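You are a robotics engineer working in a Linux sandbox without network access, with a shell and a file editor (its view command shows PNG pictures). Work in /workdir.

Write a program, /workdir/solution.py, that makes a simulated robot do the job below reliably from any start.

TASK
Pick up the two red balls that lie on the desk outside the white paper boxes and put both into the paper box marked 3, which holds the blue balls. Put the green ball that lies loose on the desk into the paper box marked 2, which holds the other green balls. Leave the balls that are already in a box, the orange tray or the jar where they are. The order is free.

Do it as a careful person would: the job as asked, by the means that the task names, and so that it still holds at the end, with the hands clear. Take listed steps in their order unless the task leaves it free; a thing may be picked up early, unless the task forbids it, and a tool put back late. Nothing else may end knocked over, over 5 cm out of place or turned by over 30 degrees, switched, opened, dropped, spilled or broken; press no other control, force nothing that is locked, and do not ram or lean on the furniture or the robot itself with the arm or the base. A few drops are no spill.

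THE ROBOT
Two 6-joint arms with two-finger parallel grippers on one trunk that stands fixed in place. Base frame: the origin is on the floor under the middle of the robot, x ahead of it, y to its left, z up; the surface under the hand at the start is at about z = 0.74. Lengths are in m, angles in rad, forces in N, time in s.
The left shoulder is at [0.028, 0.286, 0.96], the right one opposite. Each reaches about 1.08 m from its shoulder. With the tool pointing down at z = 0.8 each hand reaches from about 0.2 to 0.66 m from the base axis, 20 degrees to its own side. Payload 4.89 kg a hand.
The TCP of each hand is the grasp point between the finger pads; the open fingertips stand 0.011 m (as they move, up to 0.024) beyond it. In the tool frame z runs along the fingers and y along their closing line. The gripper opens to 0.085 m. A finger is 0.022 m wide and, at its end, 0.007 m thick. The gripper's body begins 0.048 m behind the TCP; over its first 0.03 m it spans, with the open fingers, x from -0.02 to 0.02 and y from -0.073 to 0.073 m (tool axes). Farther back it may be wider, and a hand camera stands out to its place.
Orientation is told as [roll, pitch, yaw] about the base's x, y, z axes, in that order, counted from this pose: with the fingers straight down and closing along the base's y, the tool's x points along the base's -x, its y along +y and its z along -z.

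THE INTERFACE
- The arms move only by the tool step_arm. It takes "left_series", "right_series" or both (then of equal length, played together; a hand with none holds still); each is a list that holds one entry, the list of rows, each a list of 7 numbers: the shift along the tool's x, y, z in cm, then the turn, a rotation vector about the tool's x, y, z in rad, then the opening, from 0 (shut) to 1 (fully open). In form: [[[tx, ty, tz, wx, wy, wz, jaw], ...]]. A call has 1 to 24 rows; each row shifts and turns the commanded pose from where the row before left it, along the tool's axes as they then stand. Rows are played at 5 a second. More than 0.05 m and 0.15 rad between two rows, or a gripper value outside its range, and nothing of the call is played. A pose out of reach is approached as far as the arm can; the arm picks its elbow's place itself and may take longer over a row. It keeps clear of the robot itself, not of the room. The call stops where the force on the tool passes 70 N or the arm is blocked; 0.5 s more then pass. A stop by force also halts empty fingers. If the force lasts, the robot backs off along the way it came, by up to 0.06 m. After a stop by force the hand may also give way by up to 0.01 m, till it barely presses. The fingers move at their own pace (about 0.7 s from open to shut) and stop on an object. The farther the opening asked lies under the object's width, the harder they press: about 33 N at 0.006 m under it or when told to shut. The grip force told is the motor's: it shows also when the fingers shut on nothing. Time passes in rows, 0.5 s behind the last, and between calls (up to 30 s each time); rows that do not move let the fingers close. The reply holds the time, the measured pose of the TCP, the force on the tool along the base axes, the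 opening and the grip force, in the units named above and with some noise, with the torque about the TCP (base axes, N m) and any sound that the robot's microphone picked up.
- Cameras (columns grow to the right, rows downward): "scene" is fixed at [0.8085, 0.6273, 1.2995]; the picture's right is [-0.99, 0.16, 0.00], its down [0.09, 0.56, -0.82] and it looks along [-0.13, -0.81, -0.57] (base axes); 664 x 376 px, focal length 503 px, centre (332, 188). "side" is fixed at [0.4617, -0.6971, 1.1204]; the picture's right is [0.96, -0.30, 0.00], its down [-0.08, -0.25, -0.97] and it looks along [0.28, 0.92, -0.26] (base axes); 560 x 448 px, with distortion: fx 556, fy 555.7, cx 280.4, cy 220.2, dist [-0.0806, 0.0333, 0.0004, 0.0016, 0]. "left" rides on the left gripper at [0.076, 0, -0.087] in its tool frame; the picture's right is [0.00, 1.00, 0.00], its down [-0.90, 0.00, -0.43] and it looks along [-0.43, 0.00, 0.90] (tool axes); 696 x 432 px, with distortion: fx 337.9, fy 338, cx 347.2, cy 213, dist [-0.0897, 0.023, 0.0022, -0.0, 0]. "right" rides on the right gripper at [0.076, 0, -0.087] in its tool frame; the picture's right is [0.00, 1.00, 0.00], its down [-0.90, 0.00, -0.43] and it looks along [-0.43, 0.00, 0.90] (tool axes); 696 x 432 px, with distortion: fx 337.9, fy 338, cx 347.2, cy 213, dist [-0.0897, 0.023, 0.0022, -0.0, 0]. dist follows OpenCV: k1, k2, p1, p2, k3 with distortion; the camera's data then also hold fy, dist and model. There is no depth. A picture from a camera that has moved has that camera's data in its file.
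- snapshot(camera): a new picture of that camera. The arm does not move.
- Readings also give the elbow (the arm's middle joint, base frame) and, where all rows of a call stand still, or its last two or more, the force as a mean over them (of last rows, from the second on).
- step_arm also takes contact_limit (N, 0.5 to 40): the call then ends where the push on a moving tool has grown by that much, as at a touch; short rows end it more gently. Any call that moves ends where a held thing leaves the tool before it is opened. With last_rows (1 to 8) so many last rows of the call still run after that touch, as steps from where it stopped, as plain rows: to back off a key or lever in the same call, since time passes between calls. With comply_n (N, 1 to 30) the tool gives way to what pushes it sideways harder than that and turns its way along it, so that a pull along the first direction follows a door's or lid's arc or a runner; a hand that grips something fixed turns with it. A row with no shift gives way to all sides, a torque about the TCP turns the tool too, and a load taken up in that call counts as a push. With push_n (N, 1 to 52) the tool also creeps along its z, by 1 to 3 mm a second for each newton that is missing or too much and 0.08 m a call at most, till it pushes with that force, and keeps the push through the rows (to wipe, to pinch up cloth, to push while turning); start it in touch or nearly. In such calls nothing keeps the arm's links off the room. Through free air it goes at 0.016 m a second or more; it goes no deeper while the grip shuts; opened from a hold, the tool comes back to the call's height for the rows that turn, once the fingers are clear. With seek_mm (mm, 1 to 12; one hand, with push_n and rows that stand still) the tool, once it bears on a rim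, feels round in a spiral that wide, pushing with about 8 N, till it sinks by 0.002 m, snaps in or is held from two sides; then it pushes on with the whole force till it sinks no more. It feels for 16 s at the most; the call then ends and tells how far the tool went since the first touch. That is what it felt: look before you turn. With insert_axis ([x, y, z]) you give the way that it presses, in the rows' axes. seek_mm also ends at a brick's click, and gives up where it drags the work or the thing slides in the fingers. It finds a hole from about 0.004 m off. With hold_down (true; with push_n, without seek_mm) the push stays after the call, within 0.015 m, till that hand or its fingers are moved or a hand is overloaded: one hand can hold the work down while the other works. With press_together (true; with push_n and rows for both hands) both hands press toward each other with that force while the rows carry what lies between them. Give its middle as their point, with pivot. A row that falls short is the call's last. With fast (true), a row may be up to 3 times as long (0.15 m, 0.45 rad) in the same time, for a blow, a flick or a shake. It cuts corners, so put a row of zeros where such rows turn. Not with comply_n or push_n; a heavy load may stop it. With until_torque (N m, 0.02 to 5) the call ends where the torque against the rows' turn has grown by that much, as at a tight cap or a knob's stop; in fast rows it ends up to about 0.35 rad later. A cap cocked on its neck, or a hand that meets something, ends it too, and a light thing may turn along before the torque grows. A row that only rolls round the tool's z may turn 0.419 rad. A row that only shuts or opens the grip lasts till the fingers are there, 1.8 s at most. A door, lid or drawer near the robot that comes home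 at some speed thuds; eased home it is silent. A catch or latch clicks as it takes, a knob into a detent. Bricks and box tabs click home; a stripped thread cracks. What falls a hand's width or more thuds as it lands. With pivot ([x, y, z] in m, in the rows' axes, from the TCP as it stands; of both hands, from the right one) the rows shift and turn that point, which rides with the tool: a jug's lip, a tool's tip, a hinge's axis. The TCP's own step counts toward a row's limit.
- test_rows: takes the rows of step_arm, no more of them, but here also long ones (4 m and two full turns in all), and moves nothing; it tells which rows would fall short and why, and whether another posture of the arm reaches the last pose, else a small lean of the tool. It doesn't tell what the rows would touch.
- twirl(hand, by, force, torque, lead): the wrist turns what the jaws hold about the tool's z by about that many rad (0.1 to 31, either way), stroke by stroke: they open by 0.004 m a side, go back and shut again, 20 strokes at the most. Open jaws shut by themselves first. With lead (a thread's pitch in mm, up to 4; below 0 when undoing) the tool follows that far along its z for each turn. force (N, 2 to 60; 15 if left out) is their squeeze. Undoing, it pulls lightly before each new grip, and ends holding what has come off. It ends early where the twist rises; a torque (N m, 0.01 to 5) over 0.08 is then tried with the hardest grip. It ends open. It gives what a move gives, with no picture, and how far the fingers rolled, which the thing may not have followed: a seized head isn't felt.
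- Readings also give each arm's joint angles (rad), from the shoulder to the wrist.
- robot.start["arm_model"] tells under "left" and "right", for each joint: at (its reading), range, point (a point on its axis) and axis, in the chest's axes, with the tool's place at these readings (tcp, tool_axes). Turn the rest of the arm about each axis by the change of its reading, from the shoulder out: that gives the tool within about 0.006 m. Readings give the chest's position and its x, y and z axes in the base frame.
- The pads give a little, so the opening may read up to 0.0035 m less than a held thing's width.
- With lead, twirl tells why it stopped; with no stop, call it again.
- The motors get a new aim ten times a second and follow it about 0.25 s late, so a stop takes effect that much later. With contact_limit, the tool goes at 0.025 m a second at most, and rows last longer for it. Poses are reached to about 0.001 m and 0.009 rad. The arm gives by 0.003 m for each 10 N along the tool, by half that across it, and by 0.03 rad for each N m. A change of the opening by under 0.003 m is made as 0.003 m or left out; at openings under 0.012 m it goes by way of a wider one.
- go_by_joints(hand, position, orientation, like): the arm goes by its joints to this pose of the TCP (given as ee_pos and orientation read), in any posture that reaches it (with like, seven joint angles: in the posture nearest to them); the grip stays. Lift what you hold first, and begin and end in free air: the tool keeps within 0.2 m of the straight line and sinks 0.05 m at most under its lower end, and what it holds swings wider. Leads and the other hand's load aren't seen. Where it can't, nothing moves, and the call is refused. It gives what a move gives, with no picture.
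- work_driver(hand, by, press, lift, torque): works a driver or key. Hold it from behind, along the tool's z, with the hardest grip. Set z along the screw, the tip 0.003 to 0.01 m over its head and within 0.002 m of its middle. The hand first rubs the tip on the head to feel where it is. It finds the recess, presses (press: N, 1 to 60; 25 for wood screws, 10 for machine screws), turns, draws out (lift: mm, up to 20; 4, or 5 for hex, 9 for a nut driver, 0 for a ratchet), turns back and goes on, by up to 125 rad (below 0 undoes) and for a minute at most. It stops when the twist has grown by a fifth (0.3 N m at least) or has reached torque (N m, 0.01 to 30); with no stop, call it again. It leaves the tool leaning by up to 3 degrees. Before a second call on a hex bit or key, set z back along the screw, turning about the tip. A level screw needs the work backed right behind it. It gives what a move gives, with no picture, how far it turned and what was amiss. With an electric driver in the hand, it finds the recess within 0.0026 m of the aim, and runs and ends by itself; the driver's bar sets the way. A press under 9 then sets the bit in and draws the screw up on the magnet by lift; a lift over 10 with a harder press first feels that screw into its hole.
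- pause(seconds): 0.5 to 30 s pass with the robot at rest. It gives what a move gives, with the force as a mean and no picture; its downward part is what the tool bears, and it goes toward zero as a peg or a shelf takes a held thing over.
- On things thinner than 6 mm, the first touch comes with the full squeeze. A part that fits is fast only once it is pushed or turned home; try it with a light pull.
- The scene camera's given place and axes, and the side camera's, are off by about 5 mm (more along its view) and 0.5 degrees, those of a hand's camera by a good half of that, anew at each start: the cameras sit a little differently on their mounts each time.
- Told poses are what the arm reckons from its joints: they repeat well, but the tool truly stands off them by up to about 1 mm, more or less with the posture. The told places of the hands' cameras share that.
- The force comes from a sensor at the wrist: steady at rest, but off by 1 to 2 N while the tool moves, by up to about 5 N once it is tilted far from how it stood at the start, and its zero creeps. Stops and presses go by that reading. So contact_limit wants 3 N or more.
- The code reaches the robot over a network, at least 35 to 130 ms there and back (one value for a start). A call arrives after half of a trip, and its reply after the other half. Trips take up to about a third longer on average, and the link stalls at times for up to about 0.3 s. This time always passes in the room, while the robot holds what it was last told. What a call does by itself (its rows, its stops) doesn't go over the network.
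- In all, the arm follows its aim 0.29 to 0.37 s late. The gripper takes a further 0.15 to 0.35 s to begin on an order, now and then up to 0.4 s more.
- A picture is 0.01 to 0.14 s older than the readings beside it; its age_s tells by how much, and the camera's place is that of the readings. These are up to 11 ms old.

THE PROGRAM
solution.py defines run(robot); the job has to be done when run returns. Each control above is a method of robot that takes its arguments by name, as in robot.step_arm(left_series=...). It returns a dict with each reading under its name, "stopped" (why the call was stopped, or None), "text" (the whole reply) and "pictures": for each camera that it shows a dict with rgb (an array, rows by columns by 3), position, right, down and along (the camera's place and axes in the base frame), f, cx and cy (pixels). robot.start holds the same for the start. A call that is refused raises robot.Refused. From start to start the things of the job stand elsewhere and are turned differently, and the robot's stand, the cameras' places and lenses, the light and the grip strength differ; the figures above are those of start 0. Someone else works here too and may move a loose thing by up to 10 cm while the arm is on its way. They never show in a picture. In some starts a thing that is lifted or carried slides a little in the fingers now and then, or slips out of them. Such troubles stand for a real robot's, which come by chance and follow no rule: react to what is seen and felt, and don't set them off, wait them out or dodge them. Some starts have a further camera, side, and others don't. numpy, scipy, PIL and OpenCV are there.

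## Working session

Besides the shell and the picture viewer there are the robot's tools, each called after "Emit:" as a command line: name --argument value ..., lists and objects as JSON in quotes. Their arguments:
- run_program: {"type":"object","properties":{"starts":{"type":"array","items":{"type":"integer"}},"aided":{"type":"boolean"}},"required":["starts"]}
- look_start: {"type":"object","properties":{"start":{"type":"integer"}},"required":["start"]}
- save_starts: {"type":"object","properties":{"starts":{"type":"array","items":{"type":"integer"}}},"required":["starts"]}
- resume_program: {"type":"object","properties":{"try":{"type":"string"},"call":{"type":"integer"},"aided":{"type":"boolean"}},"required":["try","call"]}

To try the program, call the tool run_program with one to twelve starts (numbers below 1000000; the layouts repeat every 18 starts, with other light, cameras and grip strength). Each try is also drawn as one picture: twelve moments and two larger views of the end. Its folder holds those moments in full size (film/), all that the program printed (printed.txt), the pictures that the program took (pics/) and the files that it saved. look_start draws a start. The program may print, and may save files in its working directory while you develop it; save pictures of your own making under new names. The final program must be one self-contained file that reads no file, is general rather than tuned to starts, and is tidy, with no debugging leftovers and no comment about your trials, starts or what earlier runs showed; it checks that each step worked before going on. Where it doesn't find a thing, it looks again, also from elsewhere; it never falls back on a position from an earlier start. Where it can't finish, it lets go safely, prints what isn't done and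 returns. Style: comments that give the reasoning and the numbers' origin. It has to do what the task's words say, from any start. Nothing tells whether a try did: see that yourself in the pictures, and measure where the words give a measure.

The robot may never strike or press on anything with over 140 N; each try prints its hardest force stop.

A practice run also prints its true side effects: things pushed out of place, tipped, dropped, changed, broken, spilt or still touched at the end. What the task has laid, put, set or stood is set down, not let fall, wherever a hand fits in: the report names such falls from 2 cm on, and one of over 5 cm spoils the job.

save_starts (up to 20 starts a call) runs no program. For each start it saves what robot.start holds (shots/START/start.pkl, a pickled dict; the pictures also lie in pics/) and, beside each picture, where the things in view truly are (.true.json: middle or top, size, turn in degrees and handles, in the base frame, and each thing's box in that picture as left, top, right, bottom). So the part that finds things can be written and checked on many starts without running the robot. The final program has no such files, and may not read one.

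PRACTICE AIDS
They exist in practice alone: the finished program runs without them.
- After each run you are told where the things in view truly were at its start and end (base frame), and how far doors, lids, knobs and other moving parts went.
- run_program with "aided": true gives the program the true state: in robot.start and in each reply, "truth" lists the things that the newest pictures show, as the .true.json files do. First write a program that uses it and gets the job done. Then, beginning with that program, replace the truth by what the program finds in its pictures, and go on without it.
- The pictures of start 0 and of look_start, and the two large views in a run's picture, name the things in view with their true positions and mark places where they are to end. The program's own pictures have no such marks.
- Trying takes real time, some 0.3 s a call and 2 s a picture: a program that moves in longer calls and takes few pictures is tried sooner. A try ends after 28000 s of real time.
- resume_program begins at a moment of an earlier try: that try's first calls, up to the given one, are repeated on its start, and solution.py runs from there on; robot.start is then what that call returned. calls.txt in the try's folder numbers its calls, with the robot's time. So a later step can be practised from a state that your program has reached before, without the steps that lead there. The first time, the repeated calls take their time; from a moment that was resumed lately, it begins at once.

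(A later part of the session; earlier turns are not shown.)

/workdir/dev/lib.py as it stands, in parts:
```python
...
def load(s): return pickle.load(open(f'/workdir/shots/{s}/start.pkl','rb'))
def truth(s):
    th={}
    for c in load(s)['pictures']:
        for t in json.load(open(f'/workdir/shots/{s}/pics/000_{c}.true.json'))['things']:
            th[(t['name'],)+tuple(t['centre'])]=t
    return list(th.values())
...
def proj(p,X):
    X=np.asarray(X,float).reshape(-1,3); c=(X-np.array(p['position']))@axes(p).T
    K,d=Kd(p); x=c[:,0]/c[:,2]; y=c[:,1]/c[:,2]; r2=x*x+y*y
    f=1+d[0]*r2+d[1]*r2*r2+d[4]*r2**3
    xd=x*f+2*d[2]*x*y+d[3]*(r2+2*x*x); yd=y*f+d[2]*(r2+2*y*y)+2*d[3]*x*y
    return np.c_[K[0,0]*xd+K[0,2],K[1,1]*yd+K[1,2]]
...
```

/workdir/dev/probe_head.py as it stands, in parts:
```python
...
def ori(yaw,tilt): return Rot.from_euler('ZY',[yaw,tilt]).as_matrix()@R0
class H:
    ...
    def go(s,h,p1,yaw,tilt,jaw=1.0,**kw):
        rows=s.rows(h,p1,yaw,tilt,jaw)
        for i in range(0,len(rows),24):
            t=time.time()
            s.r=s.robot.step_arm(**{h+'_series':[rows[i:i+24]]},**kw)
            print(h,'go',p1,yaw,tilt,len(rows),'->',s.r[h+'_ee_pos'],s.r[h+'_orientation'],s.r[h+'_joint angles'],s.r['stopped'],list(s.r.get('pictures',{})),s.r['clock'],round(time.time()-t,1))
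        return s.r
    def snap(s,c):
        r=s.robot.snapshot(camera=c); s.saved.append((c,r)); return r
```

```bash
cd /workdir; ls -R runs/002_start0; cat runs/002_start0/calls.txt | cut -c1-150; cd dev; cat > mo.py <<'E'
import sys,cv2,numpy as np,glob
fs=sys.argv[2:]; n=int(sys.argv[1]); ims=[]
for f in fs:
    im=cv2.imread(f); im=cv2.resize(im,(696,432)) if im.shape[:2]!=(432,696) else im
    cv2.putText(im,'/'.join(f.split('/')[-3::2]),(5,15),0,0.5,(0,255,255),1); ims.append(im)
while len(ims)%n: ims.append(ims[0]*0)
cv2.imwrite('/workdir/dev/a.png',np.vstack([np.hstack(ims[i:i+n]) for i in range(0,len(ims),n)]))
E
python3 mo.py 3 $(ls ../runs/002_start0/pics/*.png | grep -v 000_)
```

```text
runs/002_start0:
calls.txt
film
film.png
pics
printed.txt
solution.py
views.pkl

runs/002_start0/film:
00_0s.png
01_0s.png
02_6s.png
03_6s.png
04_13s.png
05_13s.png
06_18s.png
07_18s.png
08_21s.png
09_21s.png
10_21s.png
11_21s.png

runs/002_start0/pics:
000_left.json
000_left.png
000_right.json
000_right.png
000_scene.json
000_scene.png
000_side.json
000_side.png
002_left.json
002_left.png
005_left.json
005_left.png
008_left.json
008_left.png
010_left.json
010_left.png
014_right.json
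014_right.png
017_right.json
017_right.png
019_right.json
019_right.png
020_scene.json
020_scene.png
1 1.7 s step_arm
2 1.8 s snapshot
3 1.8 s test_rows
4 3.3 s step_arm
5 3.4 s snapshot
6 6.5 s step_arm
7 6.5 s snapshot
8 8.7 s step_arm
9 8.7 s snapshot
10 13.0 s step_arm
11 15.1 s step_arm
12 15.1 s snapshot
13 18.3 s step_arm
14 18.3 s snapshot
15 21.2 s step_arm
16 21.3 s snapshot
17 21.3 s snapshot
```

View /workdir/dev/a.png

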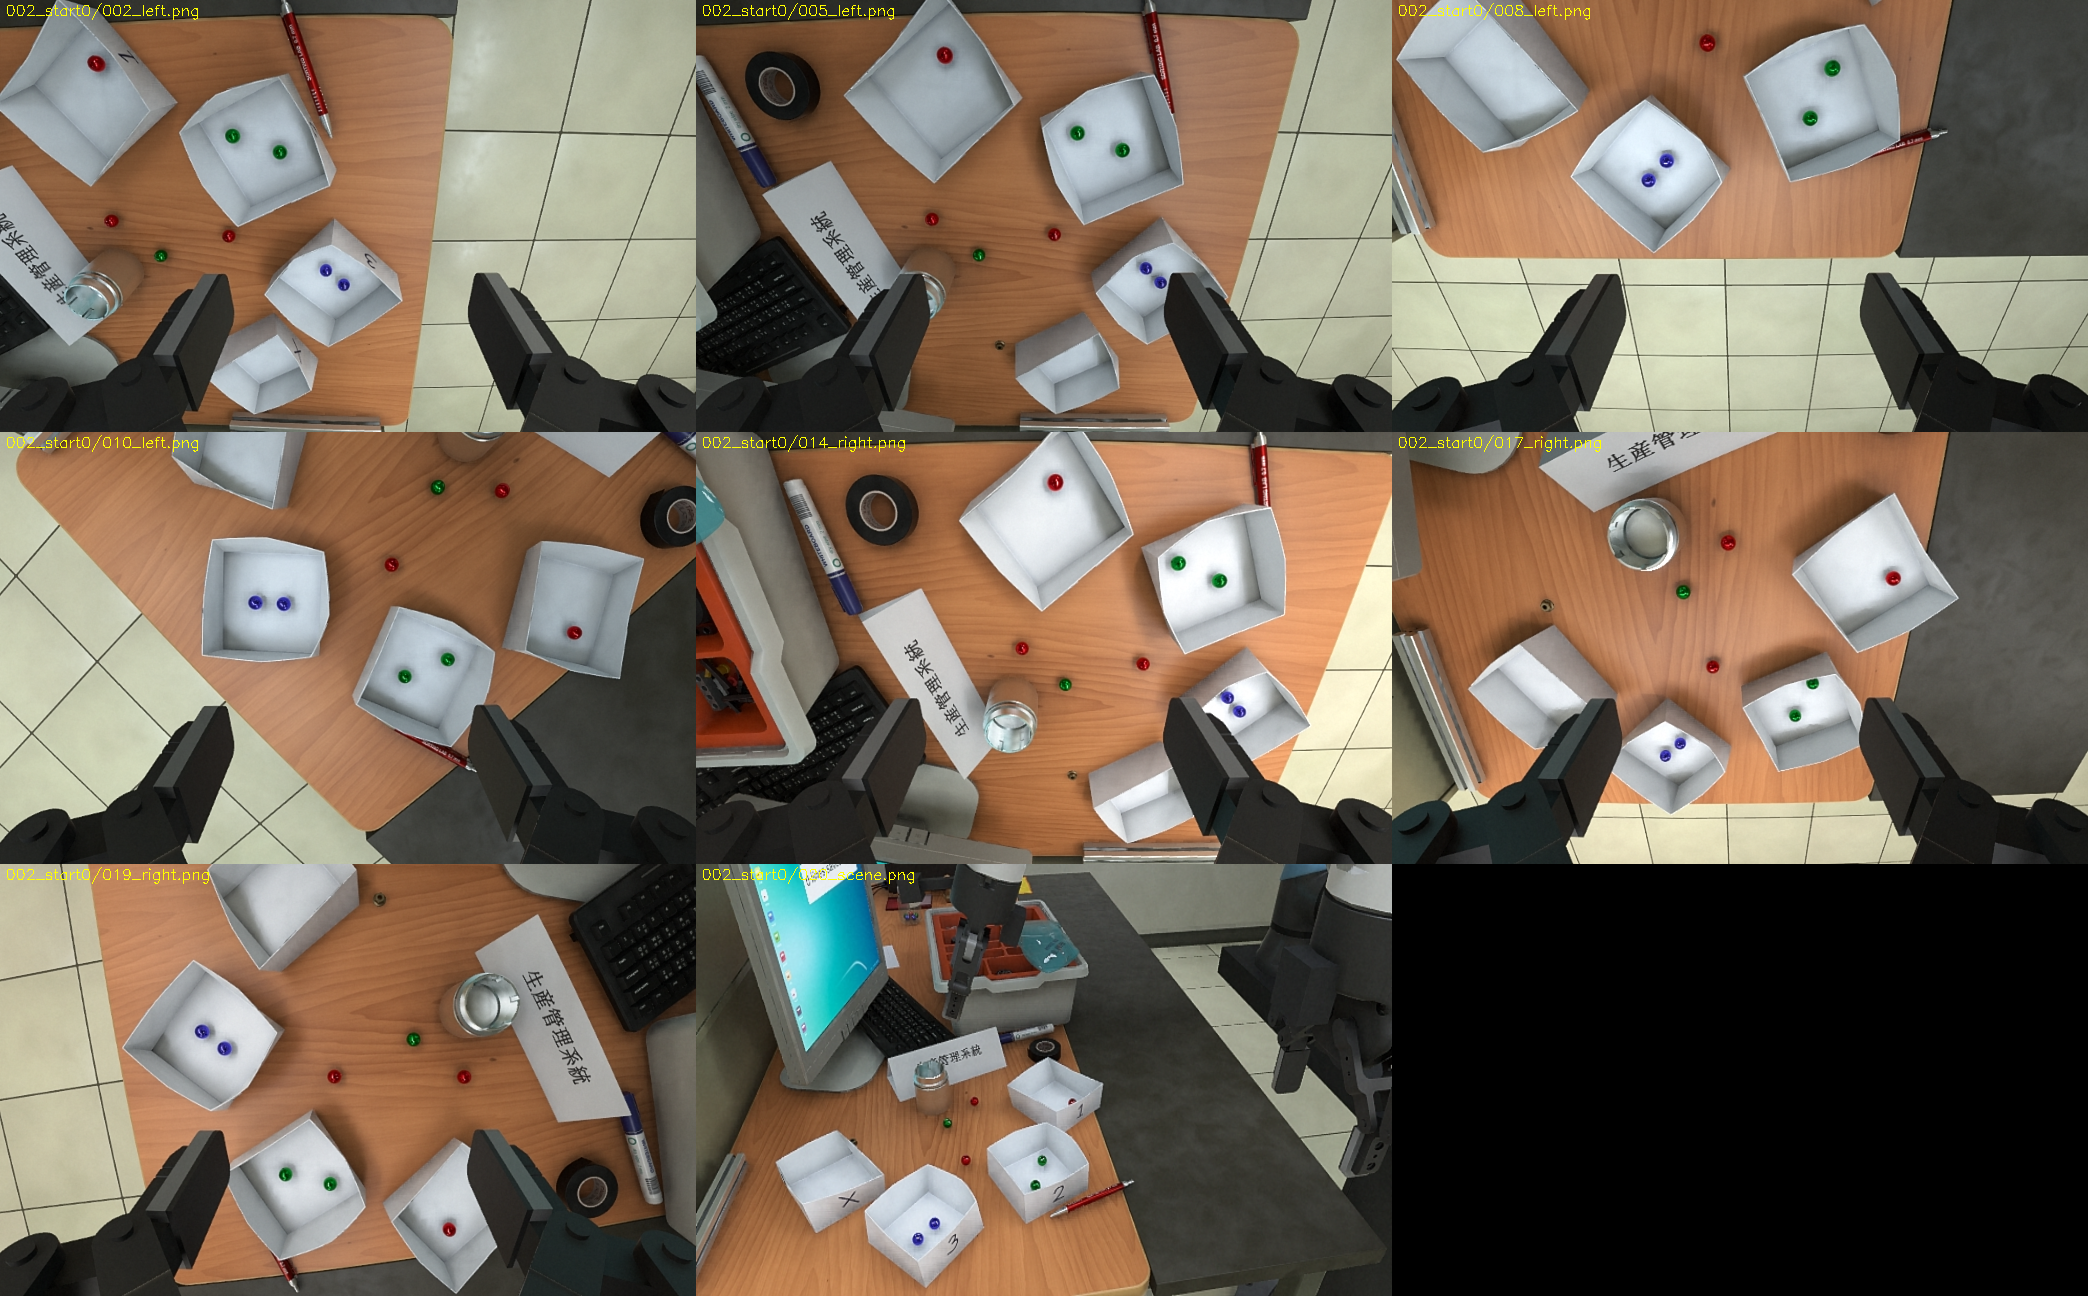

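```bash
cd /workdir; cat dev/probe_head.py > solution.py; cat >> solution.py <<'E'
def stretch(h,p,R):
    s=1 if h=='right' else -1
    W=np.array(p)-0.2419*R[:,2]-np.array([0.06,-0.42*s,0.96])
    hd=np.arctan2(W[1],W[0])-s*np.arcsin(0.127/np.hypot(W[0],W[1]))
    n=np.array([-np.sin(hd),np.cos(hd),0]); a=np.cross(R[:,2],n); a/=np.linalg.norm(a)
    return np.linalg.norm(W-0.0997*a-s*0.127*n)
def run(robot):
    h=H(robot); C=np.array([0.82,-0.02,1.02])
    def view(hand,d,yaw,tilt):
        p=C+np.array([*d,0]); b=np.array([0.06,-0.42 if hand=='right' else 0.42,p[2]])
        while stretch(hand,p,ori(yaw,tilt))>0.80: p=p+0.005*(b-p)
        h.go(hand,p.round(3),yaw,tilt); h.snap(hand)
    h.go('right',(0.55,-0.38,1.08),0,0)
    view('left',(-0.08,0.08),0,0.15)
    view('left',(0.0,0.1),-1.57,0.1)
    view('left',(0.05,0.12),-2.8,0.3)
    h.go('left',(0.55,0.38,1.08),0,0)
    view('right',(-0.08,-0.08),0,0.15)
    view('right',(0.0,-0.08),1.57,0.1)
    view('right',(0.03,-0.03),2.9,0.3)
    h.snap('scene')
    pickle.dump(h.saved,open('views.pkl','wb'))
E
sed -i "s/^            print(h,'go'.*/            if s.r['stopped'] or np.linalg.norm(np.array(s.r[h+'_ee_pos'])-p1)>0.005 and i+24>=len(rows): print(s.r['text'])/" solution.py
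```

```text
(no output)
```

Emit:
run_program --starts '[21,23,24,25,27,28,29,30,31,33]' --aided true

```text
start 21: the program ran to its end; ended at 26 s after 15 calls; force stops 0; side effects: none; picture: runs/003_start21/film.png
truly, at the start (base frame, m): ball middle [0.832, -0.04, 0.748], turned -90.0 degrees; paper box middle [0.836, 0.128, 0.764], turned -135.0 degrees; ball middle [0.743, -0.059, 0.748], turned 19.0 degrees; ball middle [0.812, 0.006, 0.748], turned 154.0 degrees; paper box middle [0.673, 0.063, 0.764], turned -155.0 degrees; plastic bag middle [0.584, -0.424, 0.886]; large gear wheel middle [0.572, -0.385, 0.825], turned -90.0 degrees; joining pin middle [0.675, -0.372, 0.824], turned 24.0 degrees; ballpoint pen middle [0.609, 0.113, 0.745], turned 108.0 degrees; paper box middle [0.624, -0.094, 0.763], turned -145.0 degrees; insulating tape roll middle [0.613, -0.252, 0.749], turned -90.0 degrees; small model wheel middle [0.675, -0.403, 0.831], turned -90.0 degrees; ball middle [0.592, -0.09, 0.749], turned -90.0 degrees; small gear wheel middle [0.637, -0.418, 0.825], turned -90.0 degrees; ball middle [0.682, 0.081, 0.749], turned -90.0 degrees; pen button middle [0.554, 0.097, 0.745], slid to -0.0 (shut 0.0, open 0.006)
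truly, at the end (base frame, m): ball middle [0.832, -0.04, 0.748], turned -90.0 degrees; paper box middle [0.836, 0.128, 0.764], turned -135.0 degrees; ball middle [0.743, -0.059, 0.748], turned 19.0 degrees; ball middle [0.812, 0.006, 0.748], turned 154.0 degrees; paper box middle [0.673, 0.063, 0.764], turned -155.0 degrees; turned aluminium cup middle [0.83, -0.137, 0.774], turned -90.0 degrees; flange nut middle [0.958, -0.061, 0.743], turned -80.0 degrees; paper box middle [0.971, 0.039, 0.763], turned -148.0 degrees; computer monitor middle [1.015, -0.31, 0.942], turned -105.0 degrees; monitor input button middle [0.982, -0.257, 0.82], slid to -0.0 (shut 0.0, open 0.001); folded desk sign middle [0.806, -0.231, 0.77], turned -159.0 degrees; ball middle [0.826, 0.123, 0.749], turned -90.0 degrees; monitor dimmer button middle [0.976, -0.279, 0.82], slid to -0.0 (shut 0.0, open 0.001); ball middle [0.847, 0.144, 0.749], turned -90.0 degrees; ball middle [0.665, 0.034, 0.749], turned -90.0 degrees; escape key middle [0.892, -0.279, 0.769], slid to -0.0 (shut 0.0, open 0.003)
truly, parts that move: pen button slides from 0 (shut) to 6 (open) mm: -0 at the start, -0 to -0 on the way, -0 at the end; grave key slides from 0 (shut) to 3 (open) mm: -0 at the start, -0 to -0 on the way, -0 at the end; monitor input button slides from 0 (shut) to 1 (open) mm: -0 at the start, -0 to -0 on the way, -0 at the end; escape key slides from 0 (shut) to 3 (open) mm: -0 at the start, -0 to -0 on the way, -0 at the end; tab key slides from 0 (shut) to 3 (open) mm: -0 at the start, -0 to -0 on the way, -0 at the end; one key slides from 0 (shut) to 3 (open) mm: -0 at the start, -0 to -0 on the way, -0 at the end; monitor dimmer button slides from 0 (shut) to 1 (open) mm: -0 at the start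, -0 to -0 on the way, -0 at the end

start 23: the program ran to its end; ended at 28 s after 15 calls; force stops 0; side effects: none; picture: runs/003_start23/film.png
truly, at the start (base frame, m): ball middle [0.929, -0.118, 0.748], turned 12.0 degrees; paper box middle [0.836, 0.079, 0.764], turned -135.0 degrees; ball middle [0.845, -0.104, 0.748], turned 122.0 degrees; ball middle [0.805, -0.053, 0.748], turned -2.0 degrees; paper box middle [0.673, 0.013, 0.764], turned -155.0 degrees; paper box middle [0.624, -0.144, 0.763], turned -145.0 degrees; ball middle [0.592, -0.139, 0.749], turned -90.0 degrees; plastic bag middle [0.584, -0.474, 0.886]; large gear wheel middle [0.572, -0.435, 0.825], turned -90.0 degrees; insulating tape roll middle [0.613, -0.302, 0.749], turned -90.0 degrees; pen button middle [0.554, 0.047, 0.745], slid to -0.0 (shut 0.0, open 0.006); ballpoint pen middle [0.609, 0.063, 0.745], turned 108.0 degrees; small model wheel middle [0.675, -0.453, 0.831], turned -90.0 degrees; whiteboard marker middle [0.642, -0.371, 0.749], turned -76.0 degrees; small gear wheel middle [0.637, -0.468, 0.825], turned -90.0 degrees; ball middle [0.665, -0.015, 0.749], turned -90.0 degrees
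truly, at the end (base frame, m): ball middle [0.929, -0.118, 0.748], turned 12.0 degrees; paper box middle [0.836, 0.079, 0.764], turned -135.0 degrees; ball middle [0.845, -0.104, 0.748], turned 122.0 degrees; ball middle [0.805, -0.053, 0.748], turned -2.0 degrees; paper box middle [0.673, 0.013, 0.764], turned -155.0 degrees; paper box middle [0.971, -0.011, 0.763], turned -148.0 degrees; turned aluminium cup middle [0.83, -0.187, 0.774], turned -90.0 degrees; ball middle [0.826, 0.074, 0.749], turned -90.0 degrees; flange nut middle [0.959, -0.111, 0.743], turned -80.0 degrees; ball middle [0.847, 0.095, 0.749], turned -90.0 degrees; pencil sketch middle [1.155, 0.061, 1.044], its own corners [[1.155, 0.239, 1.009], [1.155, 0.087, 0.865], [1.155, -0.118, 1.08], [1.155, 0.035, 1.224]], 4% lying open; ball middle [0.682, 0.031, 0.749], turned -90.0 degrees; ball middle [0.665, -0.015, 0.749], turned -90.0 degrees; computer monitor middle [1.015, -0.359, 0.942], turned -105.0 degrees; folded desk sign middle [0.806, -0.28, 0.77], turned -159.0 degrees; monitor input button middle [0.982, -0.306, 0.82], slid to -0.0 (shut 0.0, open 0.001)
truly, parts that move: pen button slides from 0 (shut) to 6 (open) mm: -0 at the start, -0 to -0 on the way, -0 at the end; monitor input button slides from 0 (shut) to 1 (open) mm: -0 at the start, -0 to -0 on the way, -0 at the end

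start 24: the program ran to its end; ended at 24 s after 15 calls; force stops 0; side effects: none; picture: runs/003_start24/film.png
truly, at the start (base frame, m): ball middle [0.942, 0.063, 0.748], turned -88.0 degrees; paper box middle [0.836, 0.028, 0.764], turned -135.0 degrees; ball middle [0.867, -0.179, 0.748], turned -135.0 degrees; ball middle [0.737, -0.15, 0.748], turned 72.0 degrees; paper box middle [0.673, -0.037, 0.764], turned -155.0 degrees; paper box middle [0.624, -0.194, 0.763], turned -145.0 degrees; ball middle [0.592, -0.19, 0.749], turned -90.0 degrees; plastic bag middle [0.584, -0.524, 0.886]; large gear wheel middle [0.572, -0.485, 0.825], turned -90.0 degrees; insulating tape roll middle [0.613, -0.352, 0.749], turned -90.0 degrees; ballpoint pen middle [0.609, 0.013, 0.745], turned 108.0 degrees; pen button middle [0.554, -0.003, 0.745], slid to -0.0 (shut 0.0, open 0.006); ball middle [0.665, -0.066, 0.749], turned -90.0 degrees; whiteboard marker middle [0.642, -0.421, 0.749], turned -76.0 degrees; small model wheel middle [0.675, -0.503, 0.831], turned -90.0 degrees; small gear wheel middle [0.637, -0.518, 0.825], turned -90.0 degrees
truly, at the end (base frame, m): ball middle [0.942, 0.063, 0.748], turned -88.0 degrees; paper box middle [0.836, 0.028, 0.764], turned -135.0 degrees; ball middle [0.867, -0.179, 0.748], turned -135.0 degrees; ball middle [0.737, -0.15, 0.748], turned 72.0 degrees; paper box middle [0.673, -0.037, 0.764], turned -155.0 degrees; ball middle [0.826, 0.023, 0.749], turned -90.0 degrees; ball middle [0.847, 0.044, 0.749], turned -90.0 degrees; paper box middle [0.971, -0.061, 0.763], turned -148.0 degrees; pencil sketch middle [1.155, 0.011, 1.044], its own corners [[1.156, 0.189, 1.009], [1.155, 0.037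, 0.865], [1.155, -0.168, 1.08], [1.155, -0.016, 1.224]], 4% lying open; turned aluminium cup middle [0.83, -0.237, 0.774], turned -90.0 degrees; flange nut middle [0.958, -0.161, 0.743], turned -80.0 degrees; ball middle [0.682, -0.019, 0.749], turned -90.0 degrees; ball middle [0.665, -0.066, 0.749], turned -90.0 degrees; paper box middle [0.624, -0.194, 0.763], turned -145.0 degrees; ballpoint pen middle [0.609, 0.013, 0.745], turned 108.0 degrees; folded desk sign middle [0.806, -0.331, 0.77], turned -159.0 degrees
truly, parts that move: pen button slides from 0 (shut) to 6 (open) mm: -0 at the start, -0 to -0 on the way, -0 at the end

start 25: the program ran to its end; ended at 23 s after 15 calls; force stops 0; side effects: none; picture: runs/003_start25/film.png
truly, at the start (base frame, m): ball middle [0.91, -0.074, 0.748], turned 54.0 degrees; paper box middle [0.886, 0.128, 0.764], turned -135.0 degrees; ball middle [0.874, -0.07, 0.748], turned -77.0 degrees; ball middle [0.911, -0.013, 0.748], turned -89.0 degrees; paper box middle [0.723, 0.063, 0.764], turned -155.0 degrees; plastic bag middle [0.634, -0.424, 0.886]; large gear wheel middle [0.622, -0.385, 0.825], turned -90.0 degrees; joining pin middle [0.725, -0.372, 0.824], turned 24.0 degrees; joining pin middle [0.743, -0.362, 0.824], turned 70.0 degrees; small model wheel middle [0.725, -0.403, 0.831], turned -90.0 degrees; small gear wheel middle [0.687, -0.418, 0.825], turned -90.0 degrees; three-hole strut middle [0.752, -0.406, 0.826], turned -86.0 degrees; three-hole strut middle [0.788, -0.379, 0.826], turned -8.0 degrees; insulating tape roll middle [0.663, -0.252, 0.749], turned -90.0 degrees; square axle middle [0.792, -0.4, 0.834], turned -154.0 degrees; joining pin middle [0.788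, -0.411, 0.829], turned 6.0 degrees
truly, at the end (base frame, m): ball middle [0.91, -0.074, 0.748], turned 54.0 degrees; paper box middle [0.886, 0.128, 0.764], turned -135.0 degrees; ball middle [0.874, -0.07, 0.748], turned -77.0 degrees; ball middle [0.911, -0.013, 0.748], turned -89.0 degrees; paper box middle [0.723, 0.063, 0.764], turned -155.0 degrees; turned aluminium cup middle [0.88, -0.137, 0.774], turned -90.0 degrees; ball middle [0.715, 0.034, 0.749], turned -90.0 degrees; folded desk sign middle [0.856, -0.231, 0.77], turned -159.0 degrees; flange nut middle [1.008, -0.061, 0.743], turned -80.0 degrees; paper box middle [0.674, -0.094, 0.763], turned -145.0 degrees; ball middle [0.876, 0.123, 0.749], turned -90.0 degrees; ball middle [0.732, 0.081, 0.749], turned -90.0 degrees; paper box middle [1.021, 0.039, 0.763], turned -148.0 degrees; computer monitor middle [1.065, -0.31, 0.942], turned -105.0 degrees; ball middle [0.897, 0.144, 0.749], turned -90.0 degrees; monitor input button middle [1.032, -0.257, 0.82], slid to -0.0 (shut 0.0, open 0.001)
truly, parts that move: pen button slides from 0 (shut) to 6 (open) mm: -0 at the start, -0 to -0 on the way, -0 at the end; monitor input button slides from 0 (shut) to 1 (open) mm: -0 at the start, -0 to -0 on the way, -0 at the end; escape key slides from 0 (shut) to 3 (open) mm: -0 at the start, -0 to -0 on the way, -0 at the end; grave key slides from 0 (shut) to 3 (open) mm: -0 at the start, -0 to -0 on the way, -0 at the end; tab key slides from 0 (shut) to 3 (open) mm: -0 at the start, -0 to -0 on the way, -0 at the end

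start 27: the program ran to its end; ended at 24 s after 15 calls; force stops 0; side effects: none; picture: runs/003_start27/film.png
truly, at the start (base frame, m): ball middle [0.97, -0.065, 0.748], turned 91.0 degrees; paper box middle [0.886, 0.128, 0.764], turned -135.0 degrees; ball middle [0.854, -0.057, 0.748], turned 138.0 degrees; ball middle [0.886, -0.053, 0.748], turned 6.0 degrees; paper box middle [0.723, 0.063, 0.764], turned -155.0 degrees; plastic bag middle [0.634, -0.424, 0.886]; large gear wheel middle [0.622, -0.385, 0.825], turned -90.0 degrees; insulating tape roll middle [0.663, -0.252, 0.749], turned -90.0 degrees; joining pin middle [0.725, -0.372, 0.824], turned 24.0 degrees; paper box middle [0.674, -0.094, 0.763], turned -145.0 degrees; ball middle [0.642, -0.09, 0.749], turned -90.0 degrees; small gear wheel middle [0.687, -0.418, 0.825], turned -90.0 degrees; small model wheel middle [0.725, -0.403, 0.831], turned -90.0 degrees; pen button middle [0.604, 0.097, 0.745], slid to -0.0 (shut 0.0, open 0.006); whiteboard marker middle [0.692, -0.321, 0.749], turned -76.0 degrees; ballpoint pen middle [0.659, 0.113, 0.745], turned 108.0 degrees
truly, at the end (base frame, m): ball middle [0.97, -0.065, 0.748], turned 91.0 degrees; paper box middle [0.886, 0.128, 0.764], turned -135.0 degrees; ball middle [0.854, -0.057, 0.748], turned 138.0 degrees; ball middle [0.886, -0.053, 0.748], turned 6.0 degrees; paper box middle [0.723, 0.063, 0.764], turned -155.0 degrees; turned aluminium cup middle [0.88, -0.137, 0.774], turned -90.0 degrees; ball middle [0.715, 0.034, 0.749], turned -90.0 degrees; folded desk sign middle [0.856, -0.231, 0.77], turned -159.0 degrees; flange nut middle [1.008, -0.061, 0.743], turned -80.0 degrees; paper box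 middle [0.674, -0.094, 0.763], turned -145.0 degrees; ball middle [0.876, 0.123, 0.749], turned -90.0 degrees; ball middle [0.732, 0.081, 0.749], turned -90.0 degrees; paper box middle [1.021, 0.039, 0.763], turned -148.0 degrees; computer monitor middle [1.065, -0.31, 0.942], turned -105.0 degrees; ball middle [0.897, 0.144, 0.749], turned -90.0 degrees; monitor input button middle [1.032, -0.257, 0.82], slid to -0.0 (shut 0.0, open 0.001)
truly, parts that move: pen button slides from 0 (shut) to 6 (open) mm: -0 at the start, -0 to -0 on the way, -0 at the end; monitor input button slides from 0 (shut) to 1 (open) mm: -0 at the start, -0 to -0 on the way, -0 at the end; escape key slides from 0 (shut) to 3 (open) mm: -0 at the start, -0 to -0 on the way, -0 at the end; grave key slides from 0 (shut) to 3 (open) mm: -0 at the start, -0 to -0 on the way, -0 at the end; tab key slides from 0 (shut) to 3 (open) mm: -0 at the start, -0 to -0 on the way, -0 at the end; monitor dimmer button slides from 0 (shut) to 1 (open) mm: -0 at the start, -0 to -0 on the way, -0 at the end

start 28: the program ran to its end; ended at 24 s after 15 calls; force stops 0; side effects: none; picture: runs/003_start28/film.png
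truly, at the start (base frame, m): ball middle [0.84, -0.158, 0.748], turned 97.0 degrees; paper box middle [0.936, 0.079, 0.764], turned -135.0 degrees; ball middle [0.963, -0.051, 0.748], turned 27.0 degrees; ball middle [0.869, -0.123, 0.748], turned 24.0 degrees; paper box middle [0.773, 0.013, 0.764], turned -155.0 degrees; plastic bag middle [0.684, -0.474, 0.886]; large gear wheel middle [0.672, -0.435, 0.825], turned -90.0 degrees; ballpoint pen middle [0.709, 0.063, 0.745], turned 108.0 degrees; pen button middle [0.654, 0.047, 0.745], slid to -0.0 (shut 0.0, open 0.006); small gear wheel middle [0.737, -0.468, 0.825], turned -90.0 degrees; joining pin middle [0.775, -0.422, 0.824], turned 24.0 degrees; small model wheel middle [0.775, -0.453, 0.831], turned -90.0 degrees; insulating tape roll middle [0.713, -0.302, 0.749], turned -90.0 degrees; joining pin middle [0.793, -0.412, 0.824], turned 70.0 degrees; ball middle [0.782, 0.031, 0.749], turned -90.0 degrees; whiteboard marker middle [0.742, -0.371, 0.749], turned -76.0 degrees
truly, at the end (base frame, m): ball middle [0.84, -0.158, 0.748], turned 97.0 degrees; paper box middle [0.936, 0.079, 0.764], turned -135.0 degrees; ball middle [0.963, -0.051, 0.748], turned 27.0 degrees; ball middle [0.869, -0.123, 0.748], turned 24.0 degrees; paper box middle [0.773, 0.013, 0.764], turned -155.0 degrees; ball middle [0.765, -0.015, 0.749], turned -90.0 degrees; ball middle [0.782, 0.031, 0.749], turned -90.0 degrees; turned aluminium cup middle [0.93, -0.187, 0.774], turned -90.0 degrees; paper box middle [0.724, -0.144, 0.763], turned -145.0 degrees; ball middle [0.926, 0.074, 0.749], turned -90.0 degrees; ball middle [0.947, 0.095, 0.749], turned -90.0 degrees; ball middle [0.692, -0.139, 0.749], turned -90.0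 degrees; ballpoint pen middle [0.709, 0.063, 0.745], turned 108.0 degrees; paper box middle [1.071, -0.011, 0.763], turned -148.0 degrees; folded desk sign middle [0.906, -0.28, 0.77], turned -159.0 degrees; flange nut middle [1.059, -0.111, 0.743], turned -80.0 degrees
truly, parts that move: pen button slides from 0 (shut) to 6 (open) mm: -0 at the start, -0 to -0 on the way, -0 at the end

start 29: the program ran to its end; ended at 25 s after 15 calls; force stops 0; side effects: none; picture: runs/003_start29/film.png
truly, at the start (base frame, m): ball middle [0.9, -0.027, 0.748], turned 157.0 degrees; paper box middle [0.936, 0.078, 0.764], turned -135.0 degrees; ball middle [0.942, -0.119, 0.748], turned -151.0 degrees; ball middle [0.935, -0.054, 0.748], turned 139.0 degrees; paper box middle [0.773, 0.013, 0.764], turned -155.0 degrees; plastic bag middle [0.684, -0.474, 0.886]; large gear wheel middle [0.672, -0.435, 0.825], turned -90.0 degrees; insulating tape roll middle [0.713, -0.303, 0.749], turned -90.0 degrees; whiteboard marker middle [0.742, -0.371, 0.749], turned -76.0 degrees; ball middle [0.692, -0.14, 0.749], turned -90.0 degrees; paper box middle [0.724, -0.144, 0.763], turned -145.0 degrees; marker cap middle [0.796, -0.359, 0.748], turned -76.0 degrees; square axle middle [0.842, -0.451, 0.834], turned -154.0 degrees; joining pin middle [0.856, -0.434, 0.832], turned -35.0 degrees; joining pin middle [0.857, -0.454, 0.832], turned -169.0 degrees; square axle middle [0.869, -0.437, 0.833], turned 90.0 degrees
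truly, at the end (base frame, m): ball middle [0.9, -0.027, 0.748], turned 157.0 degrees; paper box middle [0.936, 0.078, 0.764], turned -135.0 degrees; ball middle [0.942, -0.119, 0.748], turned -151.0 degrees; ball middle [0.935, -0.054, 0.748], turned 139.0 degrees; paper box middle [0.773, 0.013, 0.764], turned -155.0 degrees; ball middle [0.765, -0.016, 0.749], turned -90.0 degrees; ball middle [0.782, 0.031, 0.749], turned -90.0 degrees; turned aluminium cup middle [0.93, -0.187, 0.774], turned -90.0 degrees; paper box middle [0.724, -0.144, 0.763], turned -145.0 degrees; ball middle [0.926, 0.073, 0.749], turned -90.0 degrees; ball middle [0.947, 0.094, 0.749], turned -90.0 degrees; ball middle [0.692, -0.14, 0.749], turned -90.0 degrees; ballpoint pen middle [0.709, 0.063, 0.745], turned 108.0 degrees; paper box middle [1.071, -0.011, 0.763], turned -148.0 degrees; pen button middle [0.654, 0.047, 0.745], slid to -0.0 (shut 0.0, open 0.006); folded desk sign middle [0.906, -0.281, 0.77], turned -159.0 degrees
truly, parts that move: pen button slides from 0 (shut) to 6 (open) mm: -0 at the start, -0 to -0 on the way, -0 at the end

start 30: the program ran to its end; ended at 25 s after 15 calls; force stops 0; side effects: none; picture: runs/003_start30/film.png
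truly, at the start (base frame, m): ball middle [0.792, -0.178, 0.748], turned 160.0 degrees; paper box middle [0.886, 0.078, 0.764], turned -135.0 degrees; ball middle [0.882, -0.09, 0.748], turned -32.0 degrees; ball middle [0.793, -0.118, 0.748], turned 28.0 degrees; paper box middle [0.723, 0.013, 0.764], turned -155.0 degrees; plastic bag middle [0.634, -0.474, 0.886]; large gear wheel middle [0.622, -0.435, 0.825], turned -90.0 degrees; insulating tape roll middle [0.663, -0.302, 0.749], turned -90.0 degrees; small gear wheel middle [0.687, -0.468, 0.825], turned -90.0 degrees; small model wheel middle [0.725, -0.453, 0.831], turned -90.0 degrees; whiteboard marker middle [0.692, -0.371, 0.749], turned -76.0 degrees; paper box middle [0.674, -0.144, 0.763], turned -145.0 degrees; ball middle [0.642, -0.14, 0.749], turned -90.0 degrees; marker cap middle [0.746, -0.359, 0.748], turned -76.0 degrees; ballpoint pen middle [0.659, 0.063, 0.745], turned 108.0 degrees; pen button middle [0.604, 0.047, 0.745], slid to -0.0 (shut 0.0, open 0.006)
truly, at the end (base frame, m): ball middle [0.792, -0.178, 0.748], turned 160.0 degrees; paper box middle [0.886, 0.078, 0.764], turned -135.0 degrees; ball middle [0.882, -0.09, 0.748], turned -32.0 degrees; ball middle [0.793, -0.118, 0.748], turned 28.0 degrees; paper box middle [0.723, 0.013, 0.764], turned -155.0 degrees; turned aluminium cup middle [0.88, -0.187, 0.774], turned -90.0 degrees; ball middle [0.876, 0.073, 0.749], turned -90.0 degrees; ball middle [0.715, -0.016, 0.749], turned -90.0 degrees; ball middle [0.732, 0.031, 0.749], turned -90.0 degrees; ball middle [0.897, 0.094, 0.749], turned -90.0 degrees; paper box middle [1.021, -0.011, 0.763], turned -148.0 degrees; flange nut middle [1.008, -0.111, 0.743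], turned -80.0 degrees; paper box middle [0.674, -0.144, 0.763], turned -145.0 degrees; folded desk sign middle [0.856, -0.281, 0.77], turned -159.0 degrees; ball middle [0.642, -0.14, 0.749], turned -90.0 degrees; ballpoint pen middle [0.659, 0.063, 0.745], turned 108.0 degrees
truly, parts that move: pen button slides from 0 (shut) to 6 (open) mm: -0 at the start, -0 to -0 on the way, -0 at the end

start 31: the program ran to its end; ended at 25 s after 15 calls; force stops 0; side effects: none; picture: runs/003_start31/film.png
truly, at the start (base frame, m): ball middle [0.8, -0.143, 0.748], turned 115.0 degrees; paper box middle [0.886, 0.078, 0.764], turned -135.0 degrees; ball middle [0.842, -0.117, 0.748], turned 75.0 degrees; ball middle [0.741, 0.119, 0.748], turned 88.0 degrees; paper box middle [0.723, 0.013, 0.764], turned -155.0 degrees; plastic bag middle [0.634, -0.474, 0.886]; large gear wheel middle [0.622, -0.435, 0.825], turned -90.0 degrees; insulating tape roll middle [0.663, -0.302, 0.749], turned -90.0 degrees; ball middle [0.642, -0.14, 0.749], turned -90.0 degrees; paper box middle [0.674, -0.144, 0.763], turned -145.0 degrees; ballpoint pen middle [0.659, 0.063, 0.745], turned 108.0 degrees; small gear wheel middle [0.687, -0.468, 0.825], turned -90.0 degrees; ball middle [0.732, 0.031, 0.749], turned -90.0 degrees; pen button middle [0.604, 0.047, 0.745], slid to -0.0 (shut 0.0, open 0.006); small model wheel middle [0.725, -0.453, 0.831], turned -90.0 degrees; whiteboard marker middle [0.692, -0.371, 0.749], turned -76.0 degrees
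truly, at the end (base frame, m): ball middle [0.8, -0.143, 0.748], turned 115.0 degrees; paper box middle [0.886, 0.078, 0.764], turned -135.0 degrees; ball middle [0.842, -0.117, 0.748], turned 75.0 degrees; ball middle [0.741, 0.119, 0.748], turned 88.0 degrees; paper box middle [0.723, 0.013, 0.764], turned -155.0 degrees; turned aluminium cup middle [0.88, -0.187, 0.774], turned -90.0 degrees; ball middle [0.876, 0.073, 0.749], turned -90.0 degrees; ball middle [0.715, -0.016, 0.749], turned -90.0 degrees; ball middle [0.732, 0.031, 0.749], turned -90.0 degrees; ball middle [0.897, 0.094, 0.749], turned -90.0 degrees; paper box middle [1.021, -0.011, 0.763], turned -148.0 degrees; flange nut middle [1.008, -0.111, 0.743], turned -80.0 degrees; paper box middle [0.674, -0.144, 0.763], turned -145.0 degrees; folded desk sign middle [0.856, -0.281, 0.77], turned -159.0 degrees; ball middle [0.642, -0.14, 0.749], turned -90.0 degrees; ballpoint pen middle [0.659, 0.063, 0.745], turned 108.0 degrees
truly, parts that move: pen button slides from 0 (shut) to 6 (open) mm: -0 at the start, -0 to -0 on the way, -0 at the end

start 33: the program ran to its end; ended at 25 s after 15 calls; force stops 0; side effects: none; picture: runs/003_start33/film.png
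truly, at the start (base frame, m): ball middle [0.968, -0.075, 0.748], turned -67.0 degrees; paper box middle [0.936, 0.078, 0.764], turned -135.0 degrees; ball middle [0.89, -0.134, 0.748], turned 4.0 degrees; ball middle [0.951, -0.129, 0.748], turned -135.0 degrees; paper box middle [0.773, 0.013, 0.764], turned -155.0 degrees; plastic bag middle [0.684, -0.474, 0.886]; large gear wheel middle [0.672, -0.435, 0.825], turned -90.0 degrees; small gear wheel middle [0.737, -0.468, 0.825], turned -90.0 degrees; joining pin middle [0.775, -0.422, 0.824], turned 24.0 degrees; small model wheel middle [0.775, -0.453, 0.831], turned -90.0 degrees; joining pin middle [0.793, -0.412, 0.824], turned 70.0 degrees; three-hole strut middle [0.802, -0.456, 0.826], turned -86.0 degrees; three-hole strut middle [0.838, -0.429, 0.826], turned -8.0 degrees; square axle middle [0.842, -0.451, 0.834], turned -154.0 degrees; joining pin middle [0.838, -0.461, 0.829], turned 6.0 degrees; joining pin middle [0.856, -0.434, 0.832], turned -35.0 degrees
truly, at the end (base frame, m): ball middle [0.968, -0.075, 0.748], turned -67.0 degrees; paper box middle [0.936, 0.078, 0.764], turned -135.0 degrees; ball middle [0.89, -0.134, 0.748], turned 4.0 degrees; ball middle [0.951, -0.129, 0.748], turned -135.0 degrees; paper box middle [0.773, 0.013, 0.764], turned -155.0 degrees; ball middle [0.765, -0.016, 0.749], turned -90.0 degrees; ball middle [0.782, 0.031, 0.749], turned -90.0 degrees; turned aluminium cup middle [0.93, -0.187, 0.774], turned -90.0 degrees; paper box middle [0.724, -0.144, 0.763], turned -145.0 degrees; ball middle [0.926, 0.073, 0.749], turned -90.0 degrees; ball middle [0.947, 0.094, 0.749], turned -90.0 degrees; ball middle [0.692, -0.14, 0.749], turned -90.0 degrees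; ballpoint pen middle [0.709, 0.063, 0.745], turned 108.0 degrees; paper box middle [1.071, -0.011, 0.763], turned -148.0 degrees; pen button middle [0.654, 0.047, 0.745], slid to -0.0 (shut 0.0, open 0.006); folded desk sign middle [0.906, -0.281, 0.77], turned -159.0 degrees
truly, parts that move: pen button slides from 0 (shut) to 6 (open) mm: -0 at the start, -0 to -0 on the way, -0 at the end
```

```bash
cd /workdir/dev; cat > c4.py <<'E'
from lib import *
import glob
ims=[]
for f in sorted(glob.glob('../runs/003*/views.pkl')):
    V=pickle.load(open(f,'rb'))
    for i in (2,4):
        c,r=V[i]; im=r['pictures'][c]['rgb'][:,:,::-1].copy(); im=cv2.resize(im,(435,270),interpolation=cv2.INTER_AREA)
        cv2.putText(im,f.split('/')[2][-2:]+c,(5,15),0,0.5,(0,255,255),1); ims.append(im)
cv2.imwrite('a.png',np.vstack([np.hstack(ims[i:i+4]) for i in range(0,20,4)]))
print(list(r))
E
python3 c4.py
```

```text
['stopped', 'text', 'taken', 'truth', 'pictures']
```

View /workdir/dev/a.png

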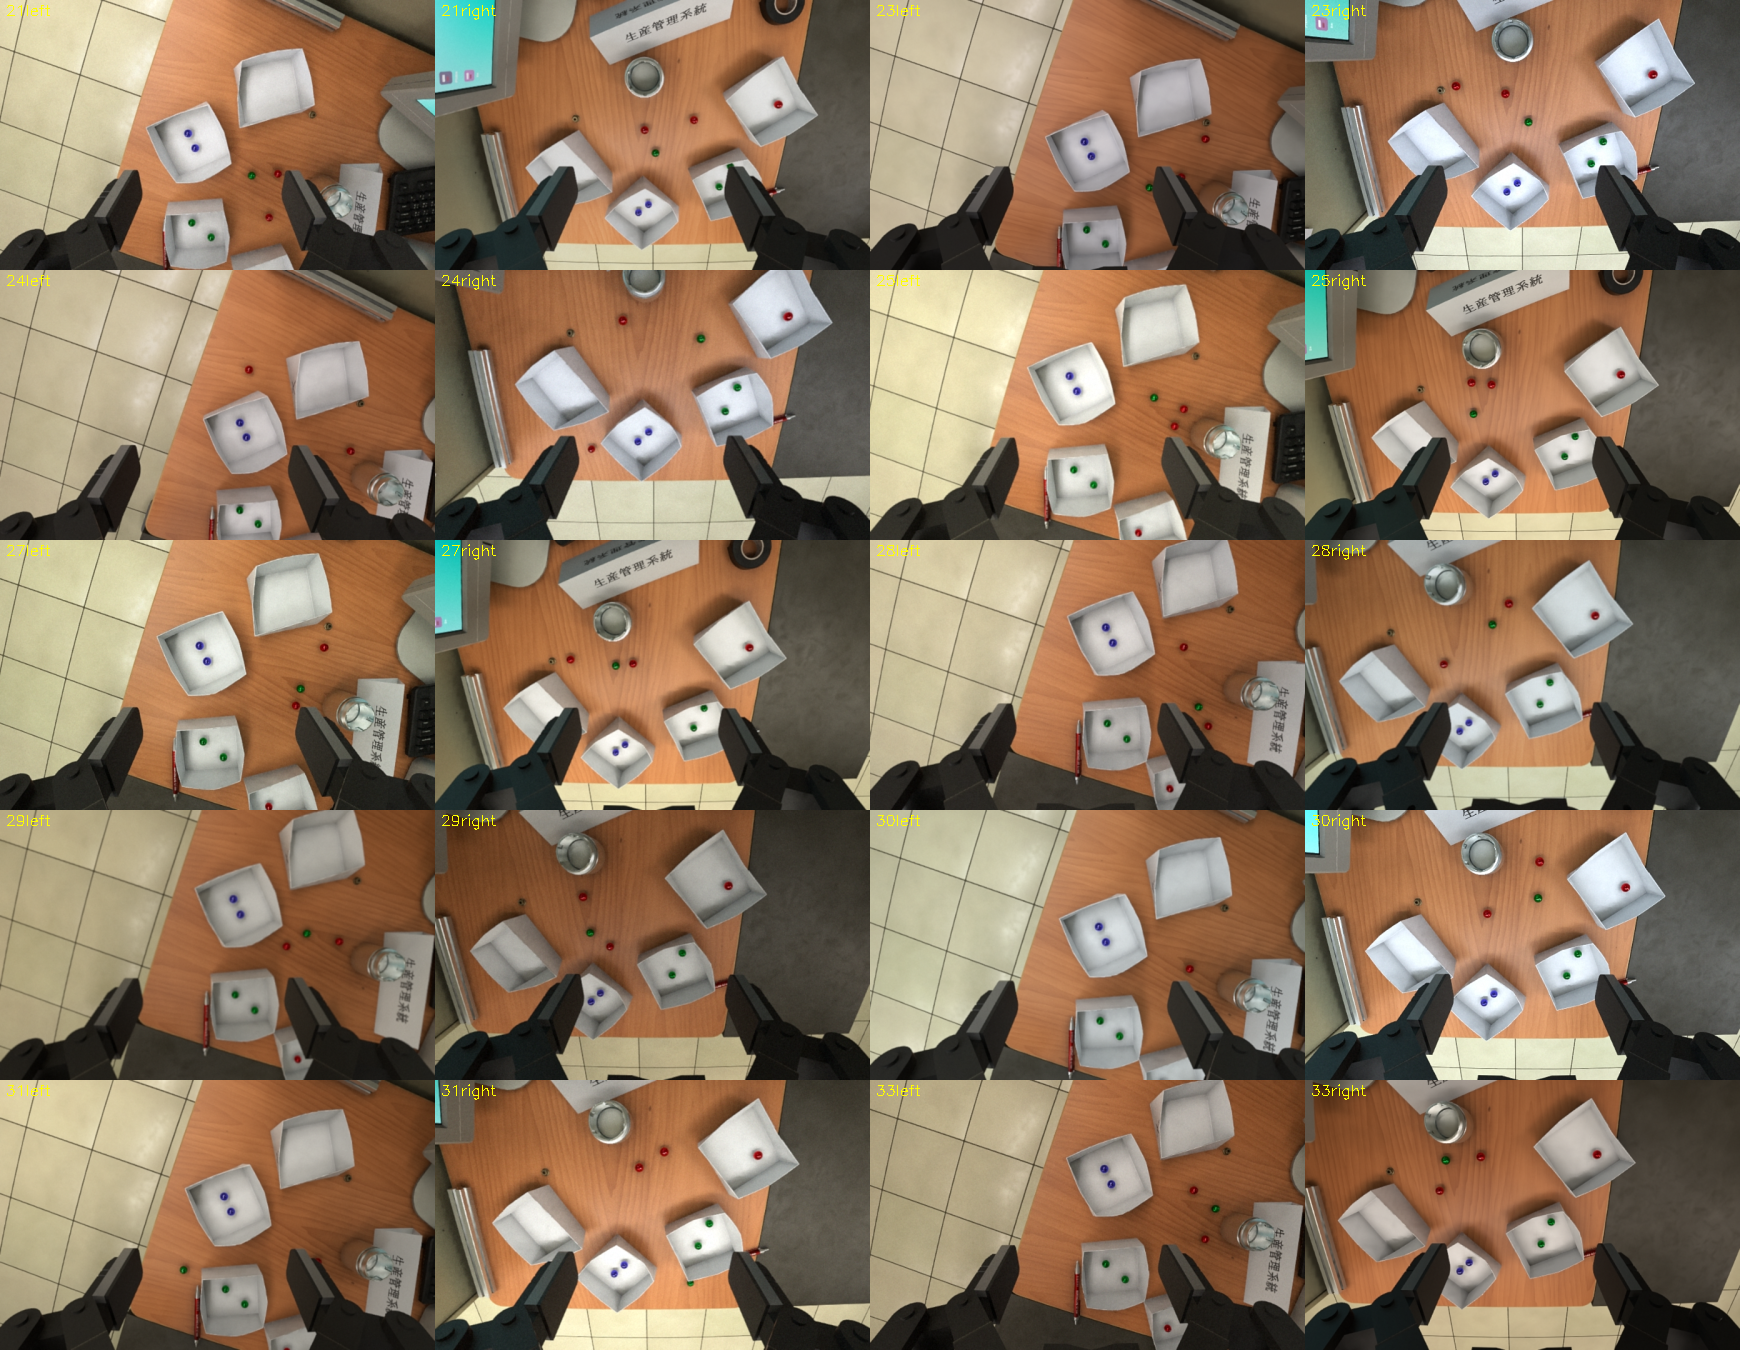

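```bash
cd /workdir/dev; cat > c5.py <<'E'
from lib import *
import glob
rows=[]
for f in sorted(glob.glob('../runs/003*/views.pkl')):
    V=pickle.load(open(f,'rb')); row=[]
    c,r=V[5]; p=r['pictures'][c]; im=p['rgb'][:,:,::-1].copy()
    out=[]
    for t in r['truth']:
        if t['name'] in('ball','turned aluminium cup','flange nut'):
            u,v=proj(p,t['centre'])[0]; w=16 if t['name']!='turned aluminium cup' else 50
            if not(0<u<696 and 0<v<432): continue
            if t['name']!='ball' and f==sorted(glob.glob('../runs/003*/views.pkl'))[0]: print(t)
            cr=cv2.getRectSubPix(im,(2*w,2*w),(u,v)); row.append(cv2.resize(cr,(128,128),interpolation=cv2.INTER_CUBIC))
            if t['name']=='ball':
                m=np.hypot(*np.mgrid[-16:16,-16:16]); out.append(str(np.median(cr[m<4],0)[::-1].astype(int)).replace('  ',' ')+'/'+str(np.median(cr[m>13],0)[::-1].astype(int)))
    if len(rows)<5: print(' '.join(out))
    while len(row)<11: row.append(row[0]*0)
    rows.append(np.hstack(row[:11]))
cv2.imwrite('a.png',np.vstack(rows[:7]))
E
python3 c5.py
```

```text
{'name': 'turned aluminium cup', 'centre': [0.83, -0.137, 0.774], 'size': [0.059, 0.059, 0.068], 'yaw': -90.0, 'tilt': 0, 'foot_top_z': [0.74, 0.808]}
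{'name': 'flange nut', 'centre': [0.958, -0.061, 0.743], 'size': [0.014, 0.014, 0.006], 'yaw': -80.0, 'tilt': 0, 'foot_top_z': [0.74, 0.746]}
[149 34 34]/[192 125  82] [149 33 32]/[209 140  92] [ 38 110 40]/[206 139  95] [ 75 68 152]/[231 229 227] [ 67 58 159]/[237 235 234] [ 18 112 37]/[241 240 237]
[146 65 50]/[170 115  79] [149 52 43]/[163 108  76] [53 96 42]/[176 120  89] [ 94 93 205]/[232 242 254] [ 98 99 198]/[221 233 249] [ 40 113 68]/[218 229 245] [ 32 109 58]/[218 229 246]
[140 25 23]/[216 159 128] [129 27 20]/[150  95  60] [43 98 42]/[168 110  73] [ 75 71 168]/[232 238 247] [ 71 66 158]/[226 232 241] [ 53 107 66]/[219 225 233] [ 30 110 51]/[220 226 235]
[125 15 12]/[169 106  65] [131 22 14]/[170 105  65] [27 69 14]/[188 122  79] [ 30 108 41]/[228 225 219] [ 66 60 157]/[250 246 241] [ 35 109 45]/[235 231 226] [ 67 57 158]/[238 234 230]
[98 12 9]/[167 107  62] [102  8  7]/[163 102  63] [11 65 11]/[159 100  61] [14 95 27]/[222 219 210] [ 51 43 131]/[229 227 219] [18 89 26]/[223 220 211] [ 51 42 123]/[219 217 208]
```

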